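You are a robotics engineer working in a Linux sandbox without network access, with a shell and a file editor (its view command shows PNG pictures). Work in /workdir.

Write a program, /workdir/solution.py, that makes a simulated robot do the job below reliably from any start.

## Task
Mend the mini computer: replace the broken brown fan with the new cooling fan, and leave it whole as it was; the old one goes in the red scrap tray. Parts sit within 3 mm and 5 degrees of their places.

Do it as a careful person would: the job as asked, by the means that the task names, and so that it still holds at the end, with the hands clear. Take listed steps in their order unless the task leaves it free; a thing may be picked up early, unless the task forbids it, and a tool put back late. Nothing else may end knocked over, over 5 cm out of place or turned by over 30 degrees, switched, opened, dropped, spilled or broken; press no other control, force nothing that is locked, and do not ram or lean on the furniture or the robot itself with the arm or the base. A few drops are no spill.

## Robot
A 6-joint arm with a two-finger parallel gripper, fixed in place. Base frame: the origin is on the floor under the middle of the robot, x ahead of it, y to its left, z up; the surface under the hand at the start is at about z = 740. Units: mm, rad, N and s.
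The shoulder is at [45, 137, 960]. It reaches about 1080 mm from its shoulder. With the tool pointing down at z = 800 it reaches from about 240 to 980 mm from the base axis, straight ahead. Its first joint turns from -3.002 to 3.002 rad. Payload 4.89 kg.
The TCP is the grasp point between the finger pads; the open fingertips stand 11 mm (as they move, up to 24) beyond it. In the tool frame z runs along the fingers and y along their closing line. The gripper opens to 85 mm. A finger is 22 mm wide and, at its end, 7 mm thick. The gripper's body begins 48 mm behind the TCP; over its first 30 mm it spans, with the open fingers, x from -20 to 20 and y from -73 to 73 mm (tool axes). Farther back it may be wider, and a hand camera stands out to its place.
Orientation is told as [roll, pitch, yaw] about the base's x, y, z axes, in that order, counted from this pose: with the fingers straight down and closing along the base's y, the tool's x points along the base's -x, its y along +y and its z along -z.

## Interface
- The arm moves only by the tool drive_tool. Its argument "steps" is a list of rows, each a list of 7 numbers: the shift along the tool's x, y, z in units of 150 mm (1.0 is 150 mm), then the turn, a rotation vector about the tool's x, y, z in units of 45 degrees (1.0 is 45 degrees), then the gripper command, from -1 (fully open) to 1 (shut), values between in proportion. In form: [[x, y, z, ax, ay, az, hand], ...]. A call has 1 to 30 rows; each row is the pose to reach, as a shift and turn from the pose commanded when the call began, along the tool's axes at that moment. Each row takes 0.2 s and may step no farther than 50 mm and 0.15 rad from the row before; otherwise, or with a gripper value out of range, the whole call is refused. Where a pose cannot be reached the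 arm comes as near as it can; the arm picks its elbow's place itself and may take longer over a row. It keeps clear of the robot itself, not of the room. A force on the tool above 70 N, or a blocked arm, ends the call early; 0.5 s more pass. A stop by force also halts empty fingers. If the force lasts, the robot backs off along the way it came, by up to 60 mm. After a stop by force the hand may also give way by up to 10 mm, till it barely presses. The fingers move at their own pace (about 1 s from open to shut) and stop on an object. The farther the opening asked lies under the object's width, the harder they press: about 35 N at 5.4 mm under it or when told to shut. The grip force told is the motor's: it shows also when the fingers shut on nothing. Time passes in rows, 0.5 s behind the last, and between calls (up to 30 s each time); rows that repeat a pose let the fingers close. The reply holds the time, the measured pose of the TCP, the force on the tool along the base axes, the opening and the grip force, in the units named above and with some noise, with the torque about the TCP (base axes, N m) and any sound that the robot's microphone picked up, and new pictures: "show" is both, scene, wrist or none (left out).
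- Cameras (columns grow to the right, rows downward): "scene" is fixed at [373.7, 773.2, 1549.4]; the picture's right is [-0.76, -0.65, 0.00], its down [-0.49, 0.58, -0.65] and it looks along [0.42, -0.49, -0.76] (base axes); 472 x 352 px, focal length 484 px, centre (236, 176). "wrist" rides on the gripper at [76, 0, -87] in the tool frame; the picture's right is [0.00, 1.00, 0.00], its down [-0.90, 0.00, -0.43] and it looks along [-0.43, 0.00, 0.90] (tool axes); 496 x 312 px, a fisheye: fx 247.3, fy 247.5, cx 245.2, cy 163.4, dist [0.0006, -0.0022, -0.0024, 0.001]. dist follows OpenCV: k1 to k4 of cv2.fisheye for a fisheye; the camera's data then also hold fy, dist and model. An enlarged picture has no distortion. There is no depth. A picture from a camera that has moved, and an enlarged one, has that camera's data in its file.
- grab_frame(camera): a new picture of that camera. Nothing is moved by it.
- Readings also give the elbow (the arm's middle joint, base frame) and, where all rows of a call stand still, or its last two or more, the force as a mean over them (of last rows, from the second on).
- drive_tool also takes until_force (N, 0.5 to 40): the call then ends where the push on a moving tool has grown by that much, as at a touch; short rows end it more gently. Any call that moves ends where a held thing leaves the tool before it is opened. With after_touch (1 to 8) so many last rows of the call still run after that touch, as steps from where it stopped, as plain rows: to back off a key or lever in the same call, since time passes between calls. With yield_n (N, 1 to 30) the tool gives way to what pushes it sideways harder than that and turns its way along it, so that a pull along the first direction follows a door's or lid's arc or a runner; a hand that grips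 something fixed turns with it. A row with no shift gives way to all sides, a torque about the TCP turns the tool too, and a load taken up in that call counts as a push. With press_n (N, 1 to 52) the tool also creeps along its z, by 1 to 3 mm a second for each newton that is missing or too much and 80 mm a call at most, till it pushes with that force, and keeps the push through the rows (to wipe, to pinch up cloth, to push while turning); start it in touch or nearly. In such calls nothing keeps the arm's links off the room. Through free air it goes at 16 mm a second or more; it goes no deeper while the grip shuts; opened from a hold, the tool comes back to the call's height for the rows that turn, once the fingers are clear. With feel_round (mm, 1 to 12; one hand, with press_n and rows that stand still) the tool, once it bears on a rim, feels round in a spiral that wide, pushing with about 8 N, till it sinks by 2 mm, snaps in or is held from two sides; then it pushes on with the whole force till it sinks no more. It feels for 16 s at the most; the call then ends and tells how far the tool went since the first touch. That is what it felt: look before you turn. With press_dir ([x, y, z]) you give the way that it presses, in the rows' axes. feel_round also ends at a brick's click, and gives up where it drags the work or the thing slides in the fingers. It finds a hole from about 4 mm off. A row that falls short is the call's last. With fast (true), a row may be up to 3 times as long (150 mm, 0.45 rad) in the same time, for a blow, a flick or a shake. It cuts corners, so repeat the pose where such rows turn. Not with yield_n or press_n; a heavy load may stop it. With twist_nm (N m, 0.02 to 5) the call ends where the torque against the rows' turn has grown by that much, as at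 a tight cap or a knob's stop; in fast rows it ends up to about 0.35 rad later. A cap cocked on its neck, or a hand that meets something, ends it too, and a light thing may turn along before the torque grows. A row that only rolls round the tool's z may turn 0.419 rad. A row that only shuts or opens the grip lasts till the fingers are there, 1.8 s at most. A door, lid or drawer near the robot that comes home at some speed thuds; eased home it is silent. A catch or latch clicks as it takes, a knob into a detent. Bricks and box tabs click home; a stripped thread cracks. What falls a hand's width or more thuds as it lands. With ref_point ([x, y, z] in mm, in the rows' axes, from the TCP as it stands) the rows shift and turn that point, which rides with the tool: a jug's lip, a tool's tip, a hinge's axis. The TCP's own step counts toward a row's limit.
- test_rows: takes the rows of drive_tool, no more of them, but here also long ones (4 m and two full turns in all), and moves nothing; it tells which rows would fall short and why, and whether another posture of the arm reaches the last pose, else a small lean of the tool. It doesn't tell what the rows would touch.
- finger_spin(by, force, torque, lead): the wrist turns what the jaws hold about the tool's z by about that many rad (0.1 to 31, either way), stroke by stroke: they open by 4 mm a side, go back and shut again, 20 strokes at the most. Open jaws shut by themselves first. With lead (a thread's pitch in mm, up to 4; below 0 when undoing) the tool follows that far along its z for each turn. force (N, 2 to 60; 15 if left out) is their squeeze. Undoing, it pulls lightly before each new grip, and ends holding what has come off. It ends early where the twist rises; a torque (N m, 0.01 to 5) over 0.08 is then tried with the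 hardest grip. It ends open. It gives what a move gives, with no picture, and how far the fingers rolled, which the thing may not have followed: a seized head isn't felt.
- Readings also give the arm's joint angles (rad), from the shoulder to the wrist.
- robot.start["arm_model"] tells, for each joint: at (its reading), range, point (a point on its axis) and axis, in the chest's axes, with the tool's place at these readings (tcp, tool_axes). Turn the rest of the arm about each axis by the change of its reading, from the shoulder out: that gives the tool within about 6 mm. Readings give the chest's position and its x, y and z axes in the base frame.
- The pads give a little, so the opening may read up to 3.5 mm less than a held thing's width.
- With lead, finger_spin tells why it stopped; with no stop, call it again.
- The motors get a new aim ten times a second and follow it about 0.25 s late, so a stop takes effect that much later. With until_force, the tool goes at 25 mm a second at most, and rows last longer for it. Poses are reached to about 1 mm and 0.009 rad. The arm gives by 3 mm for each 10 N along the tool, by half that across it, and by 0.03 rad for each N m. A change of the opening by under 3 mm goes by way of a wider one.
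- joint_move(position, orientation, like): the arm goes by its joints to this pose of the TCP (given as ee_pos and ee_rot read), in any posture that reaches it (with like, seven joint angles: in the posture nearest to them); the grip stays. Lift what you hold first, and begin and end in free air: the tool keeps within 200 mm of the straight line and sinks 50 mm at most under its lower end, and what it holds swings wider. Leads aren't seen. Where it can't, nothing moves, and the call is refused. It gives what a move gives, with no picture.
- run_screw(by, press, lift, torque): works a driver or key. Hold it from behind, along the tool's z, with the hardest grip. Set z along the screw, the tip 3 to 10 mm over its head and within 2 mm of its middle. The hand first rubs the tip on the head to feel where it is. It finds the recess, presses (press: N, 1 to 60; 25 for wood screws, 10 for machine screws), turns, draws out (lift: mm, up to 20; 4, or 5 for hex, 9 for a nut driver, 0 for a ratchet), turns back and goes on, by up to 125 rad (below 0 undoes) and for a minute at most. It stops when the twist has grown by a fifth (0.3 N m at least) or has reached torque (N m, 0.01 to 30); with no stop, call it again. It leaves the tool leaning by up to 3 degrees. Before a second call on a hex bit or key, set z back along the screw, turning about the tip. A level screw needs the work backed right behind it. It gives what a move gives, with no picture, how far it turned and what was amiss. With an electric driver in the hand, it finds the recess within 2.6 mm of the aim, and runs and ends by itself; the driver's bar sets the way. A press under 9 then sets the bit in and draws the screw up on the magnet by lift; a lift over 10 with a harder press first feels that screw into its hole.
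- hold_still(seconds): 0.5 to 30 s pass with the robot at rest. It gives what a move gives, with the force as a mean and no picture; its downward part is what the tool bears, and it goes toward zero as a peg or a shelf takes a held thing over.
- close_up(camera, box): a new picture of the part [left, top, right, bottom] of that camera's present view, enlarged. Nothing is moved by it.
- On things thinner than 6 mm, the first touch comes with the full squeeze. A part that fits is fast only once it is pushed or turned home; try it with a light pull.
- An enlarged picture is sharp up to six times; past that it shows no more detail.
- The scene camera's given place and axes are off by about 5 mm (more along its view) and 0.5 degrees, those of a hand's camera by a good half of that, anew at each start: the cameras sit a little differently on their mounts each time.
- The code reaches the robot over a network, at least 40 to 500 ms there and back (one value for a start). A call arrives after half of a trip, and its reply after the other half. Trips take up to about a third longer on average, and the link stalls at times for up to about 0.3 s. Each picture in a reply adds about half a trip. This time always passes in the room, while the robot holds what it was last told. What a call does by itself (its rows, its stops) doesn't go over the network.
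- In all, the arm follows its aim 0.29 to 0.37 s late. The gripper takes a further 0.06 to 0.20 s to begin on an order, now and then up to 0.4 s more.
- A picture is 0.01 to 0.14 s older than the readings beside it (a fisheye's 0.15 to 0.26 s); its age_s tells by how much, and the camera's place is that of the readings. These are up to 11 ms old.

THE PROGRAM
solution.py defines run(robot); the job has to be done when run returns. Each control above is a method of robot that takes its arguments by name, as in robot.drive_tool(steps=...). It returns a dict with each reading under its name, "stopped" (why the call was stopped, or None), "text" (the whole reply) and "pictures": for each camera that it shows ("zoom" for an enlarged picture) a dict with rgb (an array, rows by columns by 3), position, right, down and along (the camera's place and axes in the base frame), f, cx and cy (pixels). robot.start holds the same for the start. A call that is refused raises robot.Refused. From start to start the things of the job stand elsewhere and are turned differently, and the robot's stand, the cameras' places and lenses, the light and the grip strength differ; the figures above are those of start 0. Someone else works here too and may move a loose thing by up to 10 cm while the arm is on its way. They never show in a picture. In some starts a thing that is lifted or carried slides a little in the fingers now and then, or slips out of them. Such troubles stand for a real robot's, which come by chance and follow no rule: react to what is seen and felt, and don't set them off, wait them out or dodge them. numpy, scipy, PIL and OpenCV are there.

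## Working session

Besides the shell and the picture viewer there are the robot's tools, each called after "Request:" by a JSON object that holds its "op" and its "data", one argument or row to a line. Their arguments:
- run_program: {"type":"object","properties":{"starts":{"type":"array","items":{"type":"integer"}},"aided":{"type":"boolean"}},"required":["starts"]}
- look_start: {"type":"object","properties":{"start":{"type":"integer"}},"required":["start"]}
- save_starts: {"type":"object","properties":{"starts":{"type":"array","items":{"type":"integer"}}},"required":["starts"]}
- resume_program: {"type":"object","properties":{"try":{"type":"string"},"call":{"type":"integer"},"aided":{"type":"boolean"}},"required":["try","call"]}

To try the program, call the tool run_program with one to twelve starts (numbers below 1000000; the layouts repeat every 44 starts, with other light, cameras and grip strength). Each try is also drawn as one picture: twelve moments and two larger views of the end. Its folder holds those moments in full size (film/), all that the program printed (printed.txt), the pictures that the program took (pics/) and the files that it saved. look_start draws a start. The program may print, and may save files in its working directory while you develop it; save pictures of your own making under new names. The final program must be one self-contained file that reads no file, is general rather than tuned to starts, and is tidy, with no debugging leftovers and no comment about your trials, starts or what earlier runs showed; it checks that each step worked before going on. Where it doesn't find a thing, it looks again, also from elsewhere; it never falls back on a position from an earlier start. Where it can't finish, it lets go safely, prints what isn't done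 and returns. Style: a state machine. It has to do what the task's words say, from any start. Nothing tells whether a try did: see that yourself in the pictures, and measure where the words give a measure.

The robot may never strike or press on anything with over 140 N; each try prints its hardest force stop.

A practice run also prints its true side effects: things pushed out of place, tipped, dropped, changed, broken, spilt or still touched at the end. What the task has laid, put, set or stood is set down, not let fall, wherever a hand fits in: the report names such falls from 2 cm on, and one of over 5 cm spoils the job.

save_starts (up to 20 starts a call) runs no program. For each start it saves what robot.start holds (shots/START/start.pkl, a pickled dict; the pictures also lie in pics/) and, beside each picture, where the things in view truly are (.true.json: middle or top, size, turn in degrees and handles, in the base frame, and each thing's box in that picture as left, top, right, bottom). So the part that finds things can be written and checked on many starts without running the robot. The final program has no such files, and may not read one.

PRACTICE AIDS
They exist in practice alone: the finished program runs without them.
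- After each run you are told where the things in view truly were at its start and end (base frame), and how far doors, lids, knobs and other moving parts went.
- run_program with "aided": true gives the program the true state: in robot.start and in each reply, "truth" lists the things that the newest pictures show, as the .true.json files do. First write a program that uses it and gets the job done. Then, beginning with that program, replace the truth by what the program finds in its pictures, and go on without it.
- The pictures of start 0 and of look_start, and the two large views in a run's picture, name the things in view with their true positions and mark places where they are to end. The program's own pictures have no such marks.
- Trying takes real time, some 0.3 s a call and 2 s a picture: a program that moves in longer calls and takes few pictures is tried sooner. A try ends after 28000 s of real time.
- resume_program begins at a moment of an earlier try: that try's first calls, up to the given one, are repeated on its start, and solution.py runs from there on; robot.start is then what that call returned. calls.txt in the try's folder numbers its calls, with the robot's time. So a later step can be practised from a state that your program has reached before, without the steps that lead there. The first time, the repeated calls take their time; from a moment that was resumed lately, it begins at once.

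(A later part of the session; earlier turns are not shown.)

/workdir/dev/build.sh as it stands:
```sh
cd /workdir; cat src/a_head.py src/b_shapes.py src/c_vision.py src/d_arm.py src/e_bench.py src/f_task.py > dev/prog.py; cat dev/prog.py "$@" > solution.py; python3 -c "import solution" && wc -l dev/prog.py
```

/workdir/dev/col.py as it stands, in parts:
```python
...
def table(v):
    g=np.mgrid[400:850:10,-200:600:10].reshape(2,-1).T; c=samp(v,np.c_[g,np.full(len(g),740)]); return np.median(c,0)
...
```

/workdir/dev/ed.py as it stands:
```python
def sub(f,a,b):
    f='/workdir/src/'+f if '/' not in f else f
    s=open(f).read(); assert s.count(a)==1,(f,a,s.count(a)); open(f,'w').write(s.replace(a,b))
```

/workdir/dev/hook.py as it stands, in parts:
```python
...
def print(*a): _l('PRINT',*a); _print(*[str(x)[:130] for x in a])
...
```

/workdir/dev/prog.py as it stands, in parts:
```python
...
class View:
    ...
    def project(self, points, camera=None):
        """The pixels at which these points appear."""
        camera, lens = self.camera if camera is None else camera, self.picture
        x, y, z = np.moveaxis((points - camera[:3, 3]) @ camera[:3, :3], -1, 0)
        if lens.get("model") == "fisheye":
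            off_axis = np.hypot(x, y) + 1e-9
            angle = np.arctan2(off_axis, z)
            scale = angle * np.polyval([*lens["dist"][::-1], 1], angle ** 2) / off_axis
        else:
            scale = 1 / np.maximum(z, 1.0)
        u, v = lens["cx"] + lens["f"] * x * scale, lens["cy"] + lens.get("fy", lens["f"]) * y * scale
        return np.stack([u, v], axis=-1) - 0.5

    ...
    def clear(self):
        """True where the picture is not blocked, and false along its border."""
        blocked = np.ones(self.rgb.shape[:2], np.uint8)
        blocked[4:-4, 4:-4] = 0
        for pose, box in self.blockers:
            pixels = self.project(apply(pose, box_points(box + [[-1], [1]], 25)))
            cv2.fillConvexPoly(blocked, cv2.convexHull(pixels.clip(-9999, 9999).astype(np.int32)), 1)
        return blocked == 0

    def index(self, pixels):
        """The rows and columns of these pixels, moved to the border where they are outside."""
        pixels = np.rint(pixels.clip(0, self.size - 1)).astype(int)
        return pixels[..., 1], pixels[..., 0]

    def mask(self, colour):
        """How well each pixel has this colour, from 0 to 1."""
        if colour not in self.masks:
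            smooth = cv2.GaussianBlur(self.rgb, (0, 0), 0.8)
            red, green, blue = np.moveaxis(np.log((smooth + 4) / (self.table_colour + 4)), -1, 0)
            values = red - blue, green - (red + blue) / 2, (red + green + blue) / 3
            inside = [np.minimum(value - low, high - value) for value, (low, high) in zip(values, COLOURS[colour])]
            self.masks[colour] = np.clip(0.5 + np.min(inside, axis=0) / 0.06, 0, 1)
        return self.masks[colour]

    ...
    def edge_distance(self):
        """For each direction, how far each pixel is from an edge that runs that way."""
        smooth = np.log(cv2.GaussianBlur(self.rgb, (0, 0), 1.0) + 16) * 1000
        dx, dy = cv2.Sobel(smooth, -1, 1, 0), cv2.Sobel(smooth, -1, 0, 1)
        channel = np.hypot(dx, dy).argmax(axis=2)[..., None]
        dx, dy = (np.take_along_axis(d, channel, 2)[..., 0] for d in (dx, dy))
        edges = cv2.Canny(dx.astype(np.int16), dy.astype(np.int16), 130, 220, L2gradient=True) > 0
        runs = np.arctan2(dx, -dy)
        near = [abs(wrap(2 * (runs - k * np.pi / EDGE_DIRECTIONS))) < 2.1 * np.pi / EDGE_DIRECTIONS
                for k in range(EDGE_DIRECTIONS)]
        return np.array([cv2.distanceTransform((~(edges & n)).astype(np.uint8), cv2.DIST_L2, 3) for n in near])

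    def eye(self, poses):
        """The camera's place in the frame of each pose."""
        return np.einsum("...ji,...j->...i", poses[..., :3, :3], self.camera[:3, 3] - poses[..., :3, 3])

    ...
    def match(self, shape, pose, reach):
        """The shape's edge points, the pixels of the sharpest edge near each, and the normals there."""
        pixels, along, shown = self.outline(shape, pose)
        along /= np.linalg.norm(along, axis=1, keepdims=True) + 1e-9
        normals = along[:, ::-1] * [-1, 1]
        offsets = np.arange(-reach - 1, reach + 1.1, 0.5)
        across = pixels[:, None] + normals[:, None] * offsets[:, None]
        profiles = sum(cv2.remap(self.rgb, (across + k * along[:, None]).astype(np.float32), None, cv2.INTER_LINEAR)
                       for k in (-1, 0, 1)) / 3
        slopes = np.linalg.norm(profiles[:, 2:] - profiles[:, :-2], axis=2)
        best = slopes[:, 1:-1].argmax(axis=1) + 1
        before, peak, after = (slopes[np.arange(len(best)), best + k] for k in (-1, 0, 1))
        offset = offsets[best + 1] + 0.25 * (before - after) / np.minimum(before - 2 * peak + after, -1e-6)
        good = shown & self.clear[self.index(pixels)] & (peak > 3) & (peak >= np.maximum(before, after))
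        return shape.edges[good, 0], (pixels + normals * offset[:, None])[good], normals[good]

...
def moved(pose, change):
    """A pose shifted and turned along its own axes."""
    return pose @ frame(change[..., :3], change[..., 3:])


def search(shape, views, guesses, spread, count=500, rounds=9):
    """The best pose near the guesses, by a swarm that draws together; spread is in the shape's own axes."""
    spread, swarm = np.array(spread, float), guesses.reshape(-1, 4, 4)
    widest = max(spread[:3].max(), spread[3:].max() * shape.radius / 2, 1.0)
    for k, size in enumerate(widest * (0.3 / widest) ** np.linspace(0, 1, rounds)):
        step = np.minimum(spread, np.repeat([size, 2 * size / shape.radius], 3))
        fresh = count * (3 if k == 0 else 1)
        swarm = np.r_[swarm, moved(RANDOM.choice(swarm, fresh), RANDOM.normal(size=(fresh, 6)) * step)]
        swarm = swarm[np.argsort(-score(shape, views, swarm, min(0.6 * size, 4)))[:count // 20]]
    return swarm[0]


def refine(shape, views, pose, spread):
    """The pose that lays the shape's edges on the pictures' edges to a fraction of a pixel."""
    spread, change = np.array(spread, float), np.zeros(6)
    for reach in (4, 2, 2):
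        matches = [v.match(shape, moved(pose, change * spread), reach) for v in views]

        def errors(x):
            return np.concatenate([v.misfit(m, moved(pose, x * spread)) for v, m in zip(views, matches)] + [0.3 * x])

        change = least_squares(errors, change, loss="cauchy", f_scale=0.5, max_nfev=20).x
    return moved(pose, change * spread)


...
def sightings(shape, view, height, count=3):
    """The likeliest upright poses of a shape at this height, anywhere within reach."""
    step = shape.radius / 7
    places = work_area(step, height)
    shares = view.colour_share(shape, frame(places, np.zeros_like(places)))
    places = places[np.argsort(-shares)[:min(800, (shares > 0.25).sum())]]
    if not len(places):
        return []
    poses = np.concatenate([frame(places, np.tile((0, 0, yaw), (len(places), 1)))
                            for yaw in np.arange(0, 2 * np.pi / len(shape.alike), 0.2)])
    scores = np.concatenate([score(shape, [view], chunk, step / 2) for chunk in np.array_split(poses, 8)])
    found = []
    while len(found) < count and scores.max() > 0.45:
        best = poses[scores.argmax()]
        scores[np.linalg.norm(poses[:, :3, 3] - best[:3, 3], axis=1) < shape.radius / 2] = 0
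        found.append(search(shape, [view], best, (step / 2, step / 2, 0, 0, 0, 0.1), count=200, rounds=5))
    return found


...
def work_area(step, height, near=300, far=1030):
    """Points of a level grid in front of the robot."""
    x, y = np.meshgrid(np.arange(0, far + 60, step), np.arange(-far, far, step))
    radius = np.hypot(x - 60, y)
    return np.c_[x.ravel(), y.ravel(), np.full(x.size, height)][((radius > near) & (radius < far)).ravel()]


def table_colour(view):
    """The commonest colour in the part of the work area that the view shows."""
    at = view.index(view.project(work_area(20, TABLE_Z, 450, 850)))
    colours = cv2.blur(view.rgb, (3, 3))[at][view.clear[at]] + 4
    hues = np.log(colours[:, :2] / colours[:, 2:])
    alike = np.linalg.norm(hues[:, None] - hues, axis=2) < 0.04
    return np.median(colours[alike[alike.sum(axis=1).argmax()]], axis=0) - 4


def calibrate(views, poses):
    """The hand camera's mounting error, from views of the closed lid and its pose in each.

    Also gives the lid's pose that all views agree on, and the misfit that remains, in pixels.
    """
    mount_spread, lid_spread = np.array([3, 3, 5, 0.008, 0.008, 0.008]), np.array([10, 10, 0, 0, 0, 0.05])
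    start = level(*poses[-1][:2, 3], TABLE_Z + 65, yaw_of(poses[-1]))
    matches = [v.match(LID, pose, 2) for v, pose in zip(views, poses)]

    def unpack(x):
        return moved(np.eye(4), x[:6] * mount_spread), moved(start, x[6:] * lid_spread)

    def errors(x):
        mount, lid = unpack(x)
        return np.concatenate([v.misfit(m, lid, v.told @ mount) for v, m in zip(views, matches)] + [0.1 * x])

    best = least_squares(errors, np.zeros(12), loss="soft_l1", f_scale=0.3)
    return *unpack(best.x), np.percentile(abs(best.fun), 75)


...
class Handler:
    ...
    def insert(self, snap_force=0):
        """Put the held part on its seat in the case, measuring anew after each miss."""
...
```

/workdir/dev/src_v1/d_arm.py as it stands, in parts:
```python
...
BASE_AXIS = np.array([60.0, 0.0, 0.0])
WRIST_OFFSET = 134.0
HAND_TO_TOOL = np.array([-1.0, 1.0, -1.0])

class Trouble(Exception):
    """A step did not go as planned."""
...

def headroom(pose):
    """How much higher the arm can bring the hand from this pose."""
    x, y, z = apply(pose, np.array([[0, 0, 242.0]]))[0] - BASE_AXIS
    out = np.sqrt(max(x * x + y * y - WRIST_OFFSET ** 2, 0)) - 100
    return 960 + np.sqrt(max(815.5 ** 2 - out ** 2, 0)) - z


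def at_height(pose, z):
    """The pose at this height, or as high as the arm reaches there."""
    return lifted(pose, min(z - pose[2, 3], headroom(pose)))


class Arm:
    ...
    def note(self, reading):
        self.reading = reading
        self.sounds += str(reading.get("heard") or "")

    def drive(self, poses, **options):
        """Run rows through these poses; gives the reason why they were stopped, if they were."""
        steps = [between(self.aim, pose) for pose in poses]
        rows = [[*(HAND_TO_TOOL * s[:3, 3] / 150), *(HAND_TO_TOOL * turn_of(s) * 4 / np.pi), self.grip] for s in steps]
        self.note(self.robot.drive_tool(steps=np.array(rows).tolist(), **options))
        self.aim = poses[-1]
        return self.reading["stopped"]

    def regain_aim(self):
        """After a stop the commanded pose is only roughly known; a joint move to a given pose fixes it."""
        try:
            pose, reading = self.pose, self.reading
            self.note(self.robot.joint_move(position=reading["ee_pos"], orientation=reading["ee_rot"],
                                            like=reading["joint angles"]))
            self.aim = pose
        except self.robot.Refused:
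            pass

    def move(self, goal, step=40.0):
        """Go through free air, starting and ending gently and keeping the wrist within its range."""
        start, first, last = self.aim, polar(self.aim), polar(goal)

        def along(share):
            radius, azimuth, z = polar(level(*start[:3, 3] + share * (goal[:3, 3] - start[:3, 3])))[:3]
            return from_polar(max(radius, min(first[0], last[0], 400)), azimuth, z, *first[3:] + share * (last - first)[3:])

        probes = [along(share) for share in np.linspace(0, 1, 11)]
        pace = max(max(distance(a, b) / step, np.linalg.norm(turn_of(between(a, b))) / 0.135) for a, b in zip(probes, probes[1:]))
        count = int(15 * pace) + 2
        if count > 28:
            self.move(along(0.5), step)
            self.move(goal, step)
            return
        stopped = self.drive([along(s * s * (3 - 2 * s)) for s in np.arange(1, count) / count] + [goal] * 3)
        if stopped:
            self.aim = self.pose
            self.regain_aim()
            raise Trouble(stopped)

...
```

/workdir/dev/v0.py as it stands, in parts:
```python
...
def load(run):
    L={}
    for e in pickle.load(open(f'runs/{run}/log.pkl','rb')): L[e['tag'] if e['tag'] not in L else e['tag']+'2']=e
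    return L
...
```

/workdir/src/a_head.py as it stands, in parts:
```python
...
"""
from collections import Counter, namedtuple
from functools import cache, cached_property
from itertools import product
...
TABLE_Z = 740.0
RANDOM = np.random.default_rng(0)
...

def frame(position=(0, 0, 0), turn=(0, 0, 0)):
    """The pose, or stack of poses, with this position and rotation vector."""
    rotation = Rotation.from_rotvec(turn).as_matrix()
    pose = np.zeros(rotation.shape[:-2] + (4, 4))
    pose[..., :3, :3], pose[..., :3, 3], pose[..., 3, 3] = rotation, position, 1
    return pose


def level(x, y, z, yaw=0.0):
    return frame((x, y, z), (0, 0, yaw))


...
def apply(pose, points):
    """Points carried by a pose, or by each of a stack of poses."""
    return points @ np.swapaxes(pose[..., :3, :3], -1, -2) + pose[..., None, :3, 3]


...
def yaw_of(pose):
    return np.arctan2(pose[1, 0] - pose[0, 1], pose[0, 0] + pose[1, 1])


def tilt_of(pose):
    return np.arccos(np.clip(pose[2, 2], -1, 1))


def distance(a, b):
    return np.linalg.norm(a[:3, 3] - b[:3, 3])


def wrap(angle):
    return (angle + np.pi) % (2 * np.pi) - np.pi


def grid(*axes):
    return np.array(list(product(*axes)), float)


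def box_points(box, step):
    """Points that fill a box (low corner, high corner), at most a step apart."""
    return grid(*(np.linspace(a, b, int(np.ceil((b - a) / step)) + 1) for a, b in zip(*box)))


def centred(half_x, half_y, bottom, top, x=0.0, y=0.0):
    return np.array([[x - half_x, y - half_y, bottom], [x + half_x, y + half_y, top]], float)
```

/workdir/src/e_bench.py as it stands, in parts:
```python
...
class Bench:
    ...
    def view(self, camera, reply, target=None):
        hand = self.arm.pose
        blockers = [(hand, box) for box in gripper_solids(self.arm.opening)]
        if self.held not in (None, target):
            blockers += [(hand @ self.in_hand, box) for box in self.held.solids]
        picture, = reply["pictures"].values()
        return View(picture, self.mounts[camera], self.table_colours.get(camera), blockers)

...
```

```bash
cd /workdir && cat > src/b_shapes.py <<'EOF'
# ------------------------------------------------------------------------------------------ shapes

UP, DOWN, NO_FACE = np.array([0.0, 0, 1]), np.array([0.0, 0, -1]), np.zeros(3)
UPRIGHT, ON_SIDE, UPSIDE_DOWN = (frame(turn=(angle, 0, 0)) for angle in (0, np.pi / 2, np.pi))
CAMERA_BODY, WRIST_BODY = centred(28, 30, 62, 115, x=-76), centred(45, 45, 90, 240)
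Grip = namedtuple("Grip", "hand width cost")


def finger_length(opening):
    """How far the fingertips stand beyond the TCP; they swing forward as they close."""
    return np.sqrt(57.5 ** 2 - (opening / 2 - 5.5) ** 2) - 33


def gripper_solids(opening):
    """Boxes that hold the fingers, their links and the gripper's body, in the hand frame."""
    tip, inner = -finger_length(opening), opening / 2
    sides = ((11.5, inner, inner + 8, tip, tip + 40), (15, inner + 2, inner + 21, tip + 13, tip + 65),
             (20, inner + 2, inner + 33, tip + 43, 90), (20, 0, 40, 48, 90))
    return [centred(x, (b - a) / 2, low, high, y=s * (a + b) / 2) for x, a, b, low, high in sides for s in (1, -1)]


@cache
def hand_points(opening):
    """Points that fill the gripper, the camera and the wrist, in the hand frame."""
    boxes = [*gripper_solids(opening), CAMERA_BODY, WRIST_BODY]
    return np.concatenate([box_points(box, 6 if box[0, 2] < 30 else 15) for box in boxes])


class Shape:
    """The solids, edges and colours of a thing, in a frame at the middle of its bounding box.

    An edge shows where exactly one of its two faces is turned to the camera.
    """

    def __init__(self, name, solids, turns, attitudes=(UPRIGHT,)):
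        self.name, self.solids, self.attitudes = name, solids, np.array(attitudes)
        self.corners = np.concatenate([grid(*box.T) for box in solids])
        self.half = self.corners.max(axis=0)
        self.radius = np.linalg.norm(self.half)
        self.alike = [level(0, 0, 0, 2 * np.pi * k / turns) for k in range(turns)]
        self.edges = np.zeros((0, 4, 3))                            # point, direction, normals of both faces
        self.patches = defaultdict(lambda: np.zeros((0, 2, 3)))     # for each colour: point, normal of its face
        self.grips = []

    def rest_height(self, pose=UPRIGHT):
        """How high the middle is above the lowest point, with the shape turned as in this pose."""
        return -(pose[..., 2, :3] @ self.corners.T).min(axis=-1)

    def line(self, start, end, count, face, other=NO_FACE):
        start, end = np.array(start, float), np.array(end, float)
        along = (end - start) / np.linalg.norm(end - start)
        steps = (np.arange(count) + 0.5) / count
        self.edges = np.concatenate([self.edges, [(start + s * (end - start), along, face, other) for s in steps]])

    def outline(self, box, step, margin=0.0):
        """The twelve edges of a box, leaving out a margin at the corners."""
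        for axis in range(3):
            length = box[1, axis] - box[0, axis] - 2 * margin
            if length < step / 2:
                continue
            i, j = (axis + 1) % 3, (axis + 2) % 3
            for a, b in product((0, 1), repeat=2):
                ends = box + [[margin], [-margin]]
                ends[:, i], ends[:, j] = box[a, i], box[b, j]
                self.line(*ends, round(length / step), np.eye(3)[i] * (2 * a - 1), np.eye(3)[j] * (2 * b - 1))

    def rectangle(self, half_x, half_y, z, counts, x=0.0, margin=0.0):
        """A rectangle that shows from above."""
        for s in (1, -1):
            self.line((x - half_x + margin, s * half_y, z), (x + half_x - margin, s * half_y, z), counts[0], UP)
            self.line((x + s * half_x, margin - half_y, z), (x + s * half_x, half_y - margin, z), counts[1], UP)

    def circle(self, x, y, z, radius, count, face=UP):
        for angle in 2 * np.pi * (np.arange(count) + 0.5) / count:
            c, s = np.cos(angle), np.sin(angle)
            point = x + radius * c, y + radius * s, z
            self.edges = np.concatenate([self.edges, [(point, (-s, c, 0), face, NO_FACE)]])

    def patch(self, colour, points, face=NO_FACE):
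        self.patches[colour] = np.concatenate([self.patches[colour], [(point, face) for point in points]])

    def pinch(self, width, tip_height, shifts, side=UPRIGHT, cost=0):
        """Grips from above that close along y, or so from another side; a straight one costs least."""
        for alike, shift, pitch in product(self.alike, shifts, np.arange(-6, 7) * np.pi / 12):
            tips = side @ frame((shift, 0, tip_height + 11 * abs(np.sin(pitch))), (0, pitch, 0))
            hand = alike @ tips @ level(0, 0, finger_length(width))
            self.grips.append(Grip(hand, width, cost + 6 * tilt_of(hand) + abs(shift) / 5))


def make_case():
    walls = [centred(2, 70, -30, 30, x=s * 78) for s in (1, -1)] + [centred(80, 2, -30, 30, y=s * 68) for s in (1, -1)]
    posts = [centred(4, 4, -30, 20, y=s * 42) for s in (1, -1)]
    board, heat_sink = centred(80, 70, -30, -19), centred(27, 28, -30, -4)
    drive, memory = centred(10.5, 34.4, -16.2, -14.7, -57, 12), [centred(3.2, 34.2, -19.4, -12.5, x) for x in (52, 64)]
    case = Shape("case", [*walls, *posts, board, heat_sink, drive, *memory], 1)
    case.rectangle(76.35, 66.35, 30, (18, 16), margin=3)
    case.outline(drive, 3, margin=2)
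    for slot in memory:
        case.outline(slot, 6, margin=1.5)
    case.patch("green", grid((-36, 36), range(-30, 31, 15), [-19]))
    case.patch("navy", grid((-62, -52), range(-15, 40, 13), [-15]))
    return case


def make_lid():
    plate = centred(80, 70, -5, -2)
    lid = Shape("lid", [plate, centred(76, 66, -12, -5), centred(41, 20, -2, 12)], 2)
    lid.outline(plate, 6, margin=4)
    for k in range(-5, 6):
        lid.rectangle(1.65, 15.12, 12.15, (1, 2), x=6.4 * k)
    lid.patch("grey", grid(np.linspace(-72, 72, 6), np.linspace(-62, 62, 6), [-2]), UP)
    lid.pinch(40, 0.5, (0, -15, 15))
    return lid


def make_clip():
    plate, handle = centred(49.8, 7.95, -7.5, -3.5), centred(16.7, 6.5, -3.5, 7.2)
    clip = Shape("clip", [plate, handle], 2, (UPRIGHT, ON_SIDE, UPSIDE_DOWN))
    clip.outline(plate, 3, margin=1)
    clip.outline(handle, 6, margin=1.5)
    for x, face in product((-42, 42), (UP, DOWN)):
        clip.circle(x, 0, 2 * face[2] - 5.5, 3.4, 12, face)
    clip.patch("blue", grid(np.linspace(-47, 47, 9), (-5.5, 5.5), [-5.5]))
    clip.patch("blue", grid((-13, 0, 13), (-4, 4), (0, 5)))
    clip.pinch(13, -2, (0, -7, 7))
    clip.pinch(33.4, -2, (0, -4, 4), level(0, 0, 0, np.pi / 2), cost=4)
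    clip.pinch(16, 0, (0, -20, 20), UPSIDE_DOWN)
    return clip


def make_fan(name, frame_colour, rotor_colour):
    """A square frame with a hole in each corner; the hub shows on top, a cross of struts below."""
    body = centred(25, 25, -7.5, 7.5)
    fan = Shape(name, [body], 4, (UPRIGHT, ON_SIDE, UPSIDE_DOWN))
    fan.outline(body, 3.5, margin=0.5)
    fan.circle(0, 0, 6.5, 10.4, 24)
    for face in UP, DOWN:
        fan.circle(0, 0, 7.5 * face[2], 22.75, 24, face)
        for x, y in product((-20, 20), repeat=2):
            fan.circle(x, y, 7.5 * face[2], 2.35, 8, face)
    for quarter in fan.alike:
        for y in -1.5, 1.5:
            fan.line(*apply(quarter, grid((3, 21), [y], [-7.5])), 3, DOWN)
        for face in UP, DOWN:
            fan.patch(frame_colour, apply(quarter, grid([23], (-15, 15), [7.5 * face[2]])), face)
        fan.patch(frame_colour, apply(quarter, grid([25], (-21, 0, 21), (-4, 4))), quarter[:3, 0])
        fan.patch(frame_colour, apply(quarter, grid((3, 7), [0], [-7.5])), DOWN)
        fan.patch(rotor_colour, apply(quarter, np.array([[3, 0, 6.5], [7, 0, 6.5], [5, 5, 6.5]])), UP)
    for side in UPRIGHT, UPSIDE_DOWN:
        fan.pinch(50, -4.8, (0, -12, 12), side)
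    return fan


def make_tray():
    walls = [centred(3, 55, -12.5, 12.5, x=s * 62) for s in (1, -1)]
    walls += [centred(65, 3, -12.5, 12.5, y=s * 52) for s in (1, -1)]
    tray = Shape("tray", walls + [centred(65, 55, -12.5, TRAY_FLOOR - 12.5)], 2)
    tray.rectangle(65, 55, 11, (16, 14), margin=14)
    tray.patch("red", np.r_[grid((-56, 56), range(-40, 41, 16), [5]), grid(range(-48, 49, 16), (-46, 46), [5])])
    return tray


TRAY_FLOOR = 4.0
CASE, LID, CLIP, TRAY = make_case(), make_lid(), make_clip(), make_tray()
OLD_FAN, NEW_FAN = make_fan("old fan", "tan", "tan"), make_fan("new fan", "black", "white")

# Where the parts belong, in the frame of the case.
SEATS = {LID: level(0, 0, 35), CLIP: level(0, 0, 18.5, np.pi / 2), OLD_FAN: level(0, 0, 3.5), NEW_FAN: level(0, 0, 3.5)}


EOF
cat > src/c_vision.py <<'EOF'
# ------------------------------------------------------------------------------------------ vision

# Ranges of log(red / blue), of the excess of green and of brightness, all relative to the table.
COLOURS = {
    "table": [((-0.13, 0.10), (-0.07, 0.07), (-0.9, 0.6))],
    "grey": [((0.09, 0.42), (-0.12, 0.08), (-4.0, -0.2))],
    "black": [((0.09, 0.45), (-0.12, 0.08), (-4.0, -0.65))],
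    "white": [((0.16, 0.44), (-0.08, 0.08), (-0.4, 1.5))],
    "tan": [((0.42, 0.80), (-0.07, 0.12), (-2.0, 0.6))],
    "blue": [((-2.0, -0.42), (-0.06, 0.20), (-2.4, 0.6)), ((-0.6, -0.19), (-0.14, 0.05), (-0.9, 0.6))],
    "navy": [((-1.5, -0.2), (-0.25, 0.05), (-2.2, 0.0))],
    "red": [((0.9, 3.0), (-1.2, -0.3), (-2.6, 0.3))],
    "green": [((-0.8, 0.6), (0.2, 1.5), (-3.0, 0.3))],
}
EDGE_DIRECTIONS = 8


class View:
    """A picture with its camera, and with the known things that block the sight."""

    def __init__(self, picture, mount=UPRIGHT, table_colour=None, blockers=(), case=None):
        self.picture, self.table_colour, self.blockers, self.case = picture, table_colour, blockers, case
        self.rgb = picture["rgb"].astype(np.float32)
        self.size = np.array(self.rgb.shape[1::-1])
        self.told = np.eye(4)
        self.told[:3] = np.c_[picture["right"], picture["down"], picture["along"], picture["position"]]
        self.camera = self.told @ mount
        self.masks = {}

    def project(self, points, camera=None):
        """The pixels at which these points appear."""
        camera, lens = self.camera if camera is None else camera, self.picture
        x, y, z = np.moveaxis((points - camera[:3, 3]) @ camera[:3, :3], -1, 0)
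        if lens.get("model") == "fisheye":
            off_axis = np.hypot(x, y) + 1e-9
            angle = np.arctan2(off_axis, z)
            scale = angle * np.polyval([*lens["dist"][::-1], 1], angle ** 2) / off_axis
        else:
            scale = 1 / np.maximum(z, 1.0)
        u, v = lens["cx"] + lens["f"] * x * scale, lens["cy"] + lens.get("fy", lens["f"]) * y * scale
        return np.stack([u, v], axis=-1) - 0.5

    def eye(self, poses):
        """The camera's place in the frame of each pose."""
        return np.einsum("...ji,...j->...i", poses[..., :3, :3], self.camera[:3, 3] - poses[..., :3, 3])

    @cached_property
    def clear(self):
        """True where the picture is not blocked, and false along its border."""
        blocked = np.ones(self.rgb.shape[:2], np.uint8)
        blocked[4:-4, 4:-4] = 0
        for pose, box in self.blockers:
            pixels = self.project(apply(pose, box_points(box + [[-1], [1]], 25)))
            cv2.fillConvexPoly(blocked, cv2.convexHull(pixels.clip(-9999, 9999).astype(np.int32)), 1)
        return blocked == 0

    def behind_wall(self, points):
        """True for points whose line of sight passes through a wall of the case."""
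        local, eye = apply(np.linalg.inv(self.case), points), self.eye(self.case)
        at_rim = local + (eye - local) * np.maximum(CASE.half[2] - local[..., 2:], 0) / (eye[2] - local[..., 2:])
        starts_within, ends_within = ((abs(p[..., :2]) < CASE.half[:2] - 2).all(axis=-1) for p in (local, at_rim))
        return starts_within != ends_within

    def spot(self, points):
        """The pixels of these points, their rows and columns, and whether the camera can see them."""
        pixels = self.project(points)
        columns, rows = np.moveaxis(np.rint(pixels.clip(0, self.size - 1)).astype(int), -1, 0)
        clear = self.clear[rows, columns]
        return pixels, (rows, columns), clear if self.case is None else clear & ~self.behind_wall(points)

    def mask(self, colour):
        """How well each pixel has this colour, from 0 to 1."""
        if colour not in self.masks:
            smooth = cv2.GaussianBlur(self.rgb, (0, 0), 0.8)
            red, green, blue = np.moveaxis(np.log((smooth + 4) / (self.table_colour + 4)), -1, 0)
            values = np.stack([red - blue, green - (red + blue) / 2, (red + green + blue) / 3], axis=-1)[..., None, :]
            low, high = np.moveaxis(COLOURS[colour], -1, 0)
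            depth = np.minimum(values - low, high - values).min(axis=-1).max(axis=-1)
            self.masks[colour] = np.clip(0.5 + depth / 0.06, 0, 1)
        return self.masks[colour]

    @cached_property
    def edge_distance(self):
        """For each direction, how far each pixel is from an edge that runs that way."""
        smooth = np.log(cv2.GaussianBlur(self.rgb, (0, 0), 1.0) + 16) * 1000
        dx, dy = cv2.Sobel(smooth, -1, 1, 0), cv2.Sobel(smooth, -1, 0, 1)
        channel = np.hypot(dx, dy).argmax(axis=2)[..., None]
        dx, dy = (np.take_along_axis(d, channel, 2)[..., 0] for d in (dx, dy))
        edges = cv2.Canny(dx.astype(np.int16), dy.astype(np.int16), 130, 220, L2gradient=True) > 0
        runs = np.arctan2(dx, -dy)
        near = [abs(wrap(2 * (runs - k * np.pi / EDGE_DIRECTIONS))) < 2.1 * np.pi / EDGE_DIRECTIONS
                for k in range(EDGE_DIRECTIONS)]
        return np.array([cv2.distanceTransform((~(edges & n)).astype(np.uint8), cv2.DIST_L2, 3) for n in near])

    def outline(self, shape, poses):
        """Like spot, for a shape's edge points; also their directions, and which of them face the camera."""
        points, along, face, other = np.moveaxis(shape.edges, 1, 0)
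        eye = self.eye(poses)
        facing = (eye @ face.T > (points * face).sum(1)) ^ (eye @ other.T > (points * other).sum(1))
        pixels, at, clear = self.spot(apply(poses, points))
        return pixels, at, clear, self.project(apply(poses, points + along)) - pixels, facing

    def edge_tally(self, shape, poses, tolerance):
        """For each pose: how many edge points lie on the picture's edges, are in sight, and face the camera."""
        _, at, clear, along, facing = self.outline(shape, poses)
        direction = np.rint(np.arctan2(along[..., 1], along[..., 0]) * EDGE_DIRECTIONS / np.pi).astype(int)
        reach = np.maximum(1.5, tolerance * self.picture["f"] / np.linalg.norm(self.eye(poses), axis=-1))
        near = np.exp(-0.5 * (self.edge_distance[(direction % EDGE_DIRECTIONS, *at)] / reach[..., None]) ** 2)
        return np.sum([near * facing * clear, facing * clear, facing], axis=-1)

    def colour_tally(self, shape, poses):
        """For each pose: how many patches have their colour, are in sight, and face the camera."""
        tally, eye = 0, self.eye(poses)
        for colour, patches in shape.patches.items():
            points, face = np.moveaxis(patches, 1, 0)
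            facing = eye @ face.T >= (points * face).sum(1)
            _, at, clear = self.spot(apply(poses, points))
            tally = tally + np.sum([self.mask(colour)[at] * facing * clear, facing * clear, facing], axis=-1)
        return tally

    def match(self, shape, pose, reach):
        """The shape's edge points, the pixels of the sharpest edge near each, and the normals there."""
        pixels, _, clear, along, facing = self.outline(shape, pose)
        along /= np.linalg.norm(along, axis=1, keepdims=True) + 1e-9
        normals = along[:, ::-1] * [-1, 1]
        offsets = np.arange(-reach - 1, reach + 1.1, 0.5)
        across = pixels[:, None] + normals[:, None] * offsets[:, None]
        profiles = sum(cv2.remap(self.rgb, (across + k * along[:, None]).astype(np.float32), None, cv2.INTER_LINEAR)
                       for k in (-1, 0, 1)) / 3
        slopes = np.linalg.norm(profiles[:, 2:] - profiles[:, :-2], axis=2)
        best = slopes[:, 1:-1].argmax(axis=1) + 1
        before, peak, after = (slopes[np.arange(len(best)), best + k] for k in (-1, 0, 1))
        offset = offsets[best + 1] + 0.25 * (before - after) / np.minimum(before - 2 * peak + after, -1e-6)
        good = facing & clear & (peak > 3) & (peak >= np.maximum(before, after))
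        return shape.edges[good, 0], (pixels + normals * offset[:, None])[good], normals[good]

    def misfit(self, matches, pose, camera=None):
        points, pixels, normals = matches
        return ((self.project(apply(pose, points), camera) - pixels) * normals).sum(1)


def share_of(tallies):
    """The share of right points among those in sight; too few in sight count as wrong."""
    right, in_sight, facing = sum(tallies)
    return right / np.maximum(in_sight, 0.4 * facing + 1)


def colour_score(shape, views, poses):
    return share_of(view.colour_tally(shape, poses) for view in views)


def score(shape, views, poses, tolerance=0.3):
    """How well each pose explains the views to within so many mm, from 0 to 1."""
    edges = share_of(view.edge_tally(shape, poses, tolerance) for view in views)
    return (2 * edges + colour_score(shape, views, poses)) / 3


def best_of(poses, count, rate):
    """So many poses with the highest rating, best first."""
    ratings = np.concatenate([rate(poses[k:k + 1000]) for k in range(0, len(poses), 1000)])
    return poses[np.argsort(-ratings)[:count]]


def moved(pose, change):
    """A pose shifted and turned along its own axes."""
    return pose @ frame(change[..., :3], change[..., 3:])


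def search(shape, views, guesses, spread, count=500, rounds=9):
    """The best pose near the guesses, by a swarm that draws together; spread is in the shape's own axes."""
    spread, swarm = np.array(spread, float), guesses.reshape(-1, 4, 4)
    widest = max(spread[:3].max(), spread[3:].max() * shape.radius / 2, 1.0)
    for k, size in enumerate(widest * (0.3 / widest) ** np.linspace(0, 1, rounds)):
        step = np.minimum(spread, np.repeat([size, 2 * size / shape.radius], 3))
        fresh = count * (3 if k == 0 else 1)
        swarm = np.r_[swarm, moved(RANDOM.choice(swarm, fresh), RANDOM.normal(size=(fresh, 6)) * step)]
        swarm = best_of(swarm, count // 20, partial(score, shape, views, tolerance=min(0.6 * size, 4)))
    return swarm[0]


def refine(shape, views, pose, spread):
    """The pose that lays the shape's edges on the pictures' edges to a fraction of a pixel."""
    spread, change = np.array(spread, float), np.zeros(6)
    for reach in (4, 2, 2):
        matches = [v.match(shape, moved(pose, change * spread), reach) for v in views]

        def errors(x):
            return np.concatenate([v.misfit(m, moved(pose, x * spread)) for v, m in zip(views, matches)] + [0.3 * x])

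        change = least_squares(errors, change, bounds=(-2, 2), loss="cauchy", f_scale=0.5, max_nfev=20).x
    return moved(pose, change * spread)


def fit(shape, views, guess, spread):
    """The shape's pose near a guess, and its score."""
    poses = np.array([refine(shape, views, start, spread) for start in (guess, search(shape, views, guess, spread))])
    scores = score(shape, views, poses)
    return poses[scores.argmax()], scores.max()


def work_area(step, height, near=300, far=1030):
    """Points of a level grid in front of the robot."""
    x, y = np.meshgrid(np.arange(0, far + 60, step), np.arange(-far, far, step))
    radius = np.hypot(x - 60, y)
    return np.c_[x.ravel(), y.ravel(), np.full(x.size, height)][((radius > near) & (radius < far)).ravel()]


def sightings(shape, view, height, count=3):
    """The likeliest upright poses of a shape at this height, anywhere within reach."""
    step = shape.radius / 7
    places = work_area(step, height)
    places = best_of(frame(places, np.zeros_like(places)), 800, partial(colour_score, shape, [view]))
    poses = np.array([places @ level(0, 0, 0, yaw) for yaw in np.arange(0, 2 * np.pi / len(shape.alike), 0.2)])
    scores = np.array([score(shape, [view], turned, step / 2) for turned in poses])
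    found = []
    while len(found) < count and scores.max() > 0.45:
        best = poses.reshape(-1, 4, 4)[scores.argmax()]
        scores[np.linalg.norm(poses[..., :3, 3] - best[:3, 3], axis=-1) < shape.radius / 2] = 0
        found.append(search(shape, [view], best, (step / 2, step / 2, 0, 0, 0, 0.1), count=200, rounds=5))
    return found


def fit_fallen(shape, views, around, reach, count=12000):
    """The pose and score of a part that lies any way up within reach of a place."""
    results = []
    for attitude in shape.attitudes:
        places = around + RANDOM.uniform(-1, 1, (count, 3)) * (reach, reach, min(reach, 45))
        for _ in range(3):
            poses = frame(places, RANDOM.uniform(0, 2 * np.pi, (count, 1)) * UP) @ attitude
            poses = poses @ frame(turn=RANDOM.normal(size=(count, 3)) * RANDOM.uniform(0, 0.5, (count, 1)))
            poses[:, 2, 3] = np.maximum(poses[:, 2, 3], TABLE_Z + shape.rest_height(poses))
            poses = best_of(poses, count // 10, partial(colour_score, shape, views))
            poses = best_of(poses, 60, partial(score, shape, views, tolerance=4))
            places = RANDOM.choice(poses[:, :3, 3], count) + RANDOM.normal(size=(count, 3)) * 6
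        results.append(fit(shape, views, search(shape, views, poses, (5, 5, 5, 0.2, 0.2, 0.2), 800), (2, 2, 2, 0.1, 0.1, 0.1)))
    return max(results, key=lambda result: result[1])


def table_colour(view):
    """The commonest colour in the part of the work area that the view shows."""
    _, at, clear = view.spot(work_area(20, TABLE_Z, 450, 850))
    colours = cv2.blur(view.rgb, (3, 3))[at][clear] + 4
    hues = np.log(colours[:, :2] / colours[:, 2:])
    alike = np.linalg.norm(hues[:, None] - hues, axis=2) < 0.04
    return np.median(colours[alike[alike.sum(axis=1).argmax()]], axis=0) - 4


def calibrate(views, poses):
    """The hand camera's mounting error, from views of the closed lid and its pose in each.

    Also gives the lid's pose that all views agree on, and the misfit that remains, in pixels.
    """
    mount_spread, lid_spread = np.array([3, 3, 5, 0.008, 0.008, 0.008]), np.array([10, 10, 0, 0, 0, 0.05])
    start = level(*poses[-1][:2, 3], TABLE_Z + CASE.half[2] + SEATS[LID][2, 3], yaw_of(poses[-1]))
    matches = [v.match(LID, pose, 2) for v, pose in zip(views, poses)]

    def unpack(x):
        return moved(UPRIGHT, x[:6] * mount_spread), moved(start, x[6:] * lid_spread)

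    def errors(x):
        mount, lid = unpack(x)
        return np.concatenate([v.misfit(m, lid, v.told @ mount) for v, m in zip(views, matches)] + [0.1 * x])

    best = least_squares(errors, np.zeros(12), loss="soft_l1", f_scale=0.3)
    return *unpack(best.x), np.percentile(abs(best.fun), 75)


EOF
python3 - <<'EOF'
import sys; sys.path.insert(0,'dev')
from ed import sub
sub('a_head.py','import Counter, namedtuple','import Counter, defaultdict, namedtuple')
sub('a_head.py','import cache, cached_property','import cache, cached_property, partial')
f='d_arm.py'
s=open('src/'+f).read(); a=s.index('def headroom'); b=s.index('def at_height')
s=s[:a]+'''def posture(pose):
    """How much higher the arm can bring the hand from this pose, and the angle of its last joint."""
    up = pose[:3, 2]
    wrist = pose[:3, 3] + 242 * up - BASE_AXIS
    heading = np.arctan2(wrist[1], wrist[0]) - np.arcsin(min(WRIST_OFFSET / np.hypot(*wrist[:2]), 1))
    out, across, _ = level(0, 0, 0, heading)[:3, :3].T
    ahead = np.cross(across, up)
    ahead /= np.linalg.norm(ahead)
    forearm_end = wrist - 100 * ahead
    room = SHOULDER_Z + np.sqrt(max(ARM_LENGTH ** 2 - (forearm_end @ out) ** 2, 0)) - forearm_end[2]
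    return room, np.arctan2(np.cross(ahead, pose[:3, 0]) @ up, ahead @ pose[:3, 0])


def headroom(pose):
    return posture(pose)[0]


'''+s[b:]
open('src/'+f,'w').write(s)
sub(f,'WRIST_OFFSET = 134.0\n','SHOULDER_Z, ARM_LENGTH, WRIST_OFFSET = 960.0, 815.5, 134.0\n')
sub(f,'''        self.aim = poses[-1]
        return self.reading["stopped"]
''','''        self.aim = poses[-1]
        if any(key.startswith("out of reach") for key in self.reading) and not self.reading["stopped"]:
            self.regain_aim()
            if distance(self.aim, poses[-1]) > 6:
                raise Trouble("the arm does not reach there")
        return self.reading["stopped"]
''')
sub(f,'''        try:
            pose, reading = self.pose, self.reading
            self.note(self.robot.joint_move(position=reading["ee_pos"], orientation=reading["ee_rot"],
                                            like=reading["joint angles"]))
            self.aim = pose
        except self.robot.Refused:
            pass
''','''        self.aim, reading = self.pose, self.reading
        with suppress(self.robot.Refused):
            self.note(self.robot.joint_move(position=reading["ee_pos"], orientation=reading["ee_rot"],
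                                            like=reading["joint angles"]))
''')
sub(f,'''            self.aim = self.pose
            self.regain_aim()
            raise Trouble(stopped)''','''            self.regain_aim()
            raise Trouble(stopped)''')
sub('a_head.py','from functools','from contextlib import suppress\nfrom functools')
EOF
python3 - <<'EOF'
import json,glob,numpy as np
R=[]
for s in range(44):
    T={}
    for f in glob.glob('/workdir/shots/%d/pics/*.true.json'%s):
        for t in json.load(open(f))['things']:
            if 'centre' in t: T[t['name']]=t
    c=np.array(T['mini computer case']['centre'][:2]); rc=np.hypot(c[0]-60,c[1])
    if 'computer leaflet' in T:
        L=T['computer leaflet']; p=np.array(L['centre'][:2]); y=np.radians(L['yaw']); n=np.array([-np.sin(y),np.cos(y)]); n*=np.sign(n@(p-[60,0]))
        R.append((s,round(rc),round((p-c)@n-L['size'][1]/2),round((p-c)@[np.cos(y),np.sin(y)]),round((p-[60,0])@n-L['size'][1]/2)))
    other=set(T)-{'mini computer case','computer leaflet','cooling fan','vented lid','red scrap tray'}
    if other: print(s,other)
print('start, case radius, front of leaflet beyond case centre, sideways, front from base'); print(R)
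EOF
```

```text
start, case radius, front of leaflet beyond case centre, sideways, front from base
[]
```

```bash
cd /workdir && ls -la src && grep -h "leaflet" runs/*/printed.txt 2>/dev/null | head -2; ls runs/013_start13; sed -n 1,200p src/d_arm.py | sed -n 20,75p
```

```text
total 80
drwxr-xr-x 2 agent agent  4096 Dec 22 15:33 .
drwxr-xr-x 8 agent agent  4096 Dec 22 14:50 ..
-rw-r--r-- 1 agent agent  2457 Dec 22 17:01 a_head.py
-rw-r--r-- 1 agent agent  8530 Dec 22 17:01 b_shapes.py
-rw-r--r-- 1 agent agent 14291 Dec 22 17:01 c_vision.py
-rw-r--r-- 1 agent agent  5444 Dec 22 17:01 d_arm.py
-rw-r--r-- 1 agent agent  9695 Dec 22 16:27 e_bench.py
-rw-r--r-- 1 agent agent 18240 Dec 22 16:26 f_task.py
{'mini computer case': {'name': 'mini computer case', 'centre': [780.0, 527.0, 770.0], 'size': [160.0, 140.0, 60.0], 'yaw': -123.0, 'tilt': 0, 'foot_top_z': [740.0, 800.0]}, 'cooling fan': {'name': 'cooling fan', 'centre': [688.0, 366.0, 747.0], 'size': [50.0, 50.0, 15.0], 'yaw': -113.0, 'tilt': 0, 'foot_top_z': [740.0, 755.0]}, 'vented lid': {'name': 'vented lid', 'centre': [560.0, 480.0, 752.0], 'size': [160.0, 140.0, 24.0], 'yaw': -123.0, 'tilt': 0, 'foot_top_z': [740.0, 764.0]}, 'red scrap tray': {'name': 'red scrap tray', 'centre': [765.0, 236.0, 752.0], 'size': [130.0, 110.0, 25.0], 'yaw': 76.0, 'tilt': 0, 'foot_top_z': [740.0, 765.0]}, 'computer leaflet': {'name': 'computer leaflet', 'centre': [1038.0, 371.0, 873.0], 'size': [420.0, 193.0, 265.0], 'yaw': -83.0, 'tilt': 0, 'foot_top_z': [740.0, 1005.0]}, 'blue fan clip': {'name': 'blue fan clip', 'centre': [780.0, 527.0, 789.0], 'size': [16.0, 100.0, 15.0], 'yaw': -123.0, 'tilt': 0, 'foot_top_z': [781.0, 796.0]}, 'broken brown fan': {'name': 'broken brown fan', 'centre': [780.0, 527.0, 773.0], 'size': [50.0, 50.0, 15.0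], 'yaw': -123.0, 'tilt': 0, 'foot_top_z': [766.0, 781.0]}}
{'mini computer case': {'name': 'mini computer case', 'centre': [780.0, 527.0, 770.0], 'size': [160.0, 140.0, 60.0], 'yaw': -123.0, 'tilt': 0, 'foot_top_z': [740.0, 800.0]}, 'cooling fan': {'name': 'cooling fan', 'centre': [688.0, 366.0, 747.0], 'size': [50.0, 50.0, 15.0], 'yaw': -113.0, 'tilt': 0, 'foot_top_z': [740.0, 755.0]}, 'vented lid': {'name': 'vented lid', 'centre': [560.0, 480.0, 752.0], 'size': [160.0, 140.0, 24.0], 'yaw': -123.0, 'tilt': 0, 'foot_top_z': [740.0, 764.0]}, 'computer leaflet': {'name': 'computer leaflet', 'centre': [1038.0, 371.0, 873.0], 'size': [420.0, 193.0, 265.0], 'yaw': -83.0, 'tilt': 0, 'foot_top_z': [740.0, 1005.0]}, 'red scrap tray': {'name': 'red scrap tray', 'centre': [765.0, 236.0, 752.0], 'size': [130.0, 110.0, 25.0], 'yaw': 76.0, 'tilt': 0, 'foot_top_z': [740.0, 765.0]}, 'blue fan clip': {'name': 'blue fan clip', 'centre': [639.0, 651.0, 747.0], 'size': [16.0, 100.0, 15.0], 'yaw': -123.0, 'tilt': 0, 'foot_top_z': [740.0, 755.0]}, 'broken brown fan': {'name': 'broken brown fan', 'centre': [765.0, 236.0, 751.0], 'size': [50.0, 50.0, 15.0], 'yaw': -123.0, 'tilt': 0, 'foot_top_z': [744.0, 759.0]}}
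calls.txt
film
film.png
fits.pkl
log.txt
pics
printed.txt
solution.py
def from_polar(radius, azimuth, z, twist=0.0, roll=0.0, pitch=0.0):
    yaw = azimuth - np.arcsin(WRIST_OFFSET / radius) + twist
    position = BASE_AXIS + (radius * np.cos(azimuth), radius * np.sin(azimuth), z)
    return level(*position, yaw) @ frame(turn=(roll, pitch, 0))


def posture(pose):
    """How much higher the arm can bring the hand from this pose, and the angle of its last joint."""
    up = pose[:3, 2]
    wrist = pose[:3, 3] + 242 * up - BASE_AXIS
    heading = np.arctan2(wrist[1], wrist[0]) - np.arcsin(min(WRIST_OFFSET / np.hypot(*wrist[:2]), 1))
    out, across, _ = level(0, 0, 0, heading)[:3, :3].T
    ahead = np.cross(across, up)
    ahead /= np.linalg.norm(ahead)
    forearm_end = wrist - 100 * ahead
    room = SHOULDER_Z + np.sqrt(max(ARM_LENGTH ** 2 - (forearm_end @ out) ** 2, 0)) - forearm_end[2]
    return room, np.arctan2(np.cross(ahead, pose[:3, 0]) @ up, ahead @ pose[:3, 0])


def headroom(pose):
    return posture(pose)[0]


def at_height(pose, z):
    """The pose at this height, or as high as the arm reaches there."""
    return lifted(pose, min(z - pose[2, 3], headroom(pose)))


class Arm:
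    """Moves the hand and keeps track of its commanded pose, from which the rows are counted."""

    def __init__(self, robot):
        self.robot, self.reading = robot, robot.start
        self.aim, self.grip, self.sounds = self.pose, -1.0, ""

    @property
    def pose(self):
        return frame(self.reading["ee_pos"], Rotation.from_euler("xyz", self.reading["ee_rot"]).as_rotvec())

    @property
    def opening(self):
        return self.reading["opening"]

    def note(self, reading):
        self.reading = reading
        self.sounds += str(reading.get("heard") or "")

    def drive(self, poses, **options):
        """Run rows through these poses; gives the reason why they were stopped, if they were."""
        steps = [between(self.aim, pose) for pose in poses]
        rows = [[*(HAND_TO_TOOL * s[:3, 3] / 150), *(HAND_TO_TOOL * turn_of(s) * 4 / np.pi), self.grip] for s in steps]
        self.note(self.robot.drive_tool(steps=np.array(rows).tolist(), **options))
        self.aim = poses[-1]
        if any(key.startswith("out of reach") for key in self.reading) and not self.reading["stopped"]:
            self.regain_aim()
            if distance(self.aim, poses[-1]) > 6:
```

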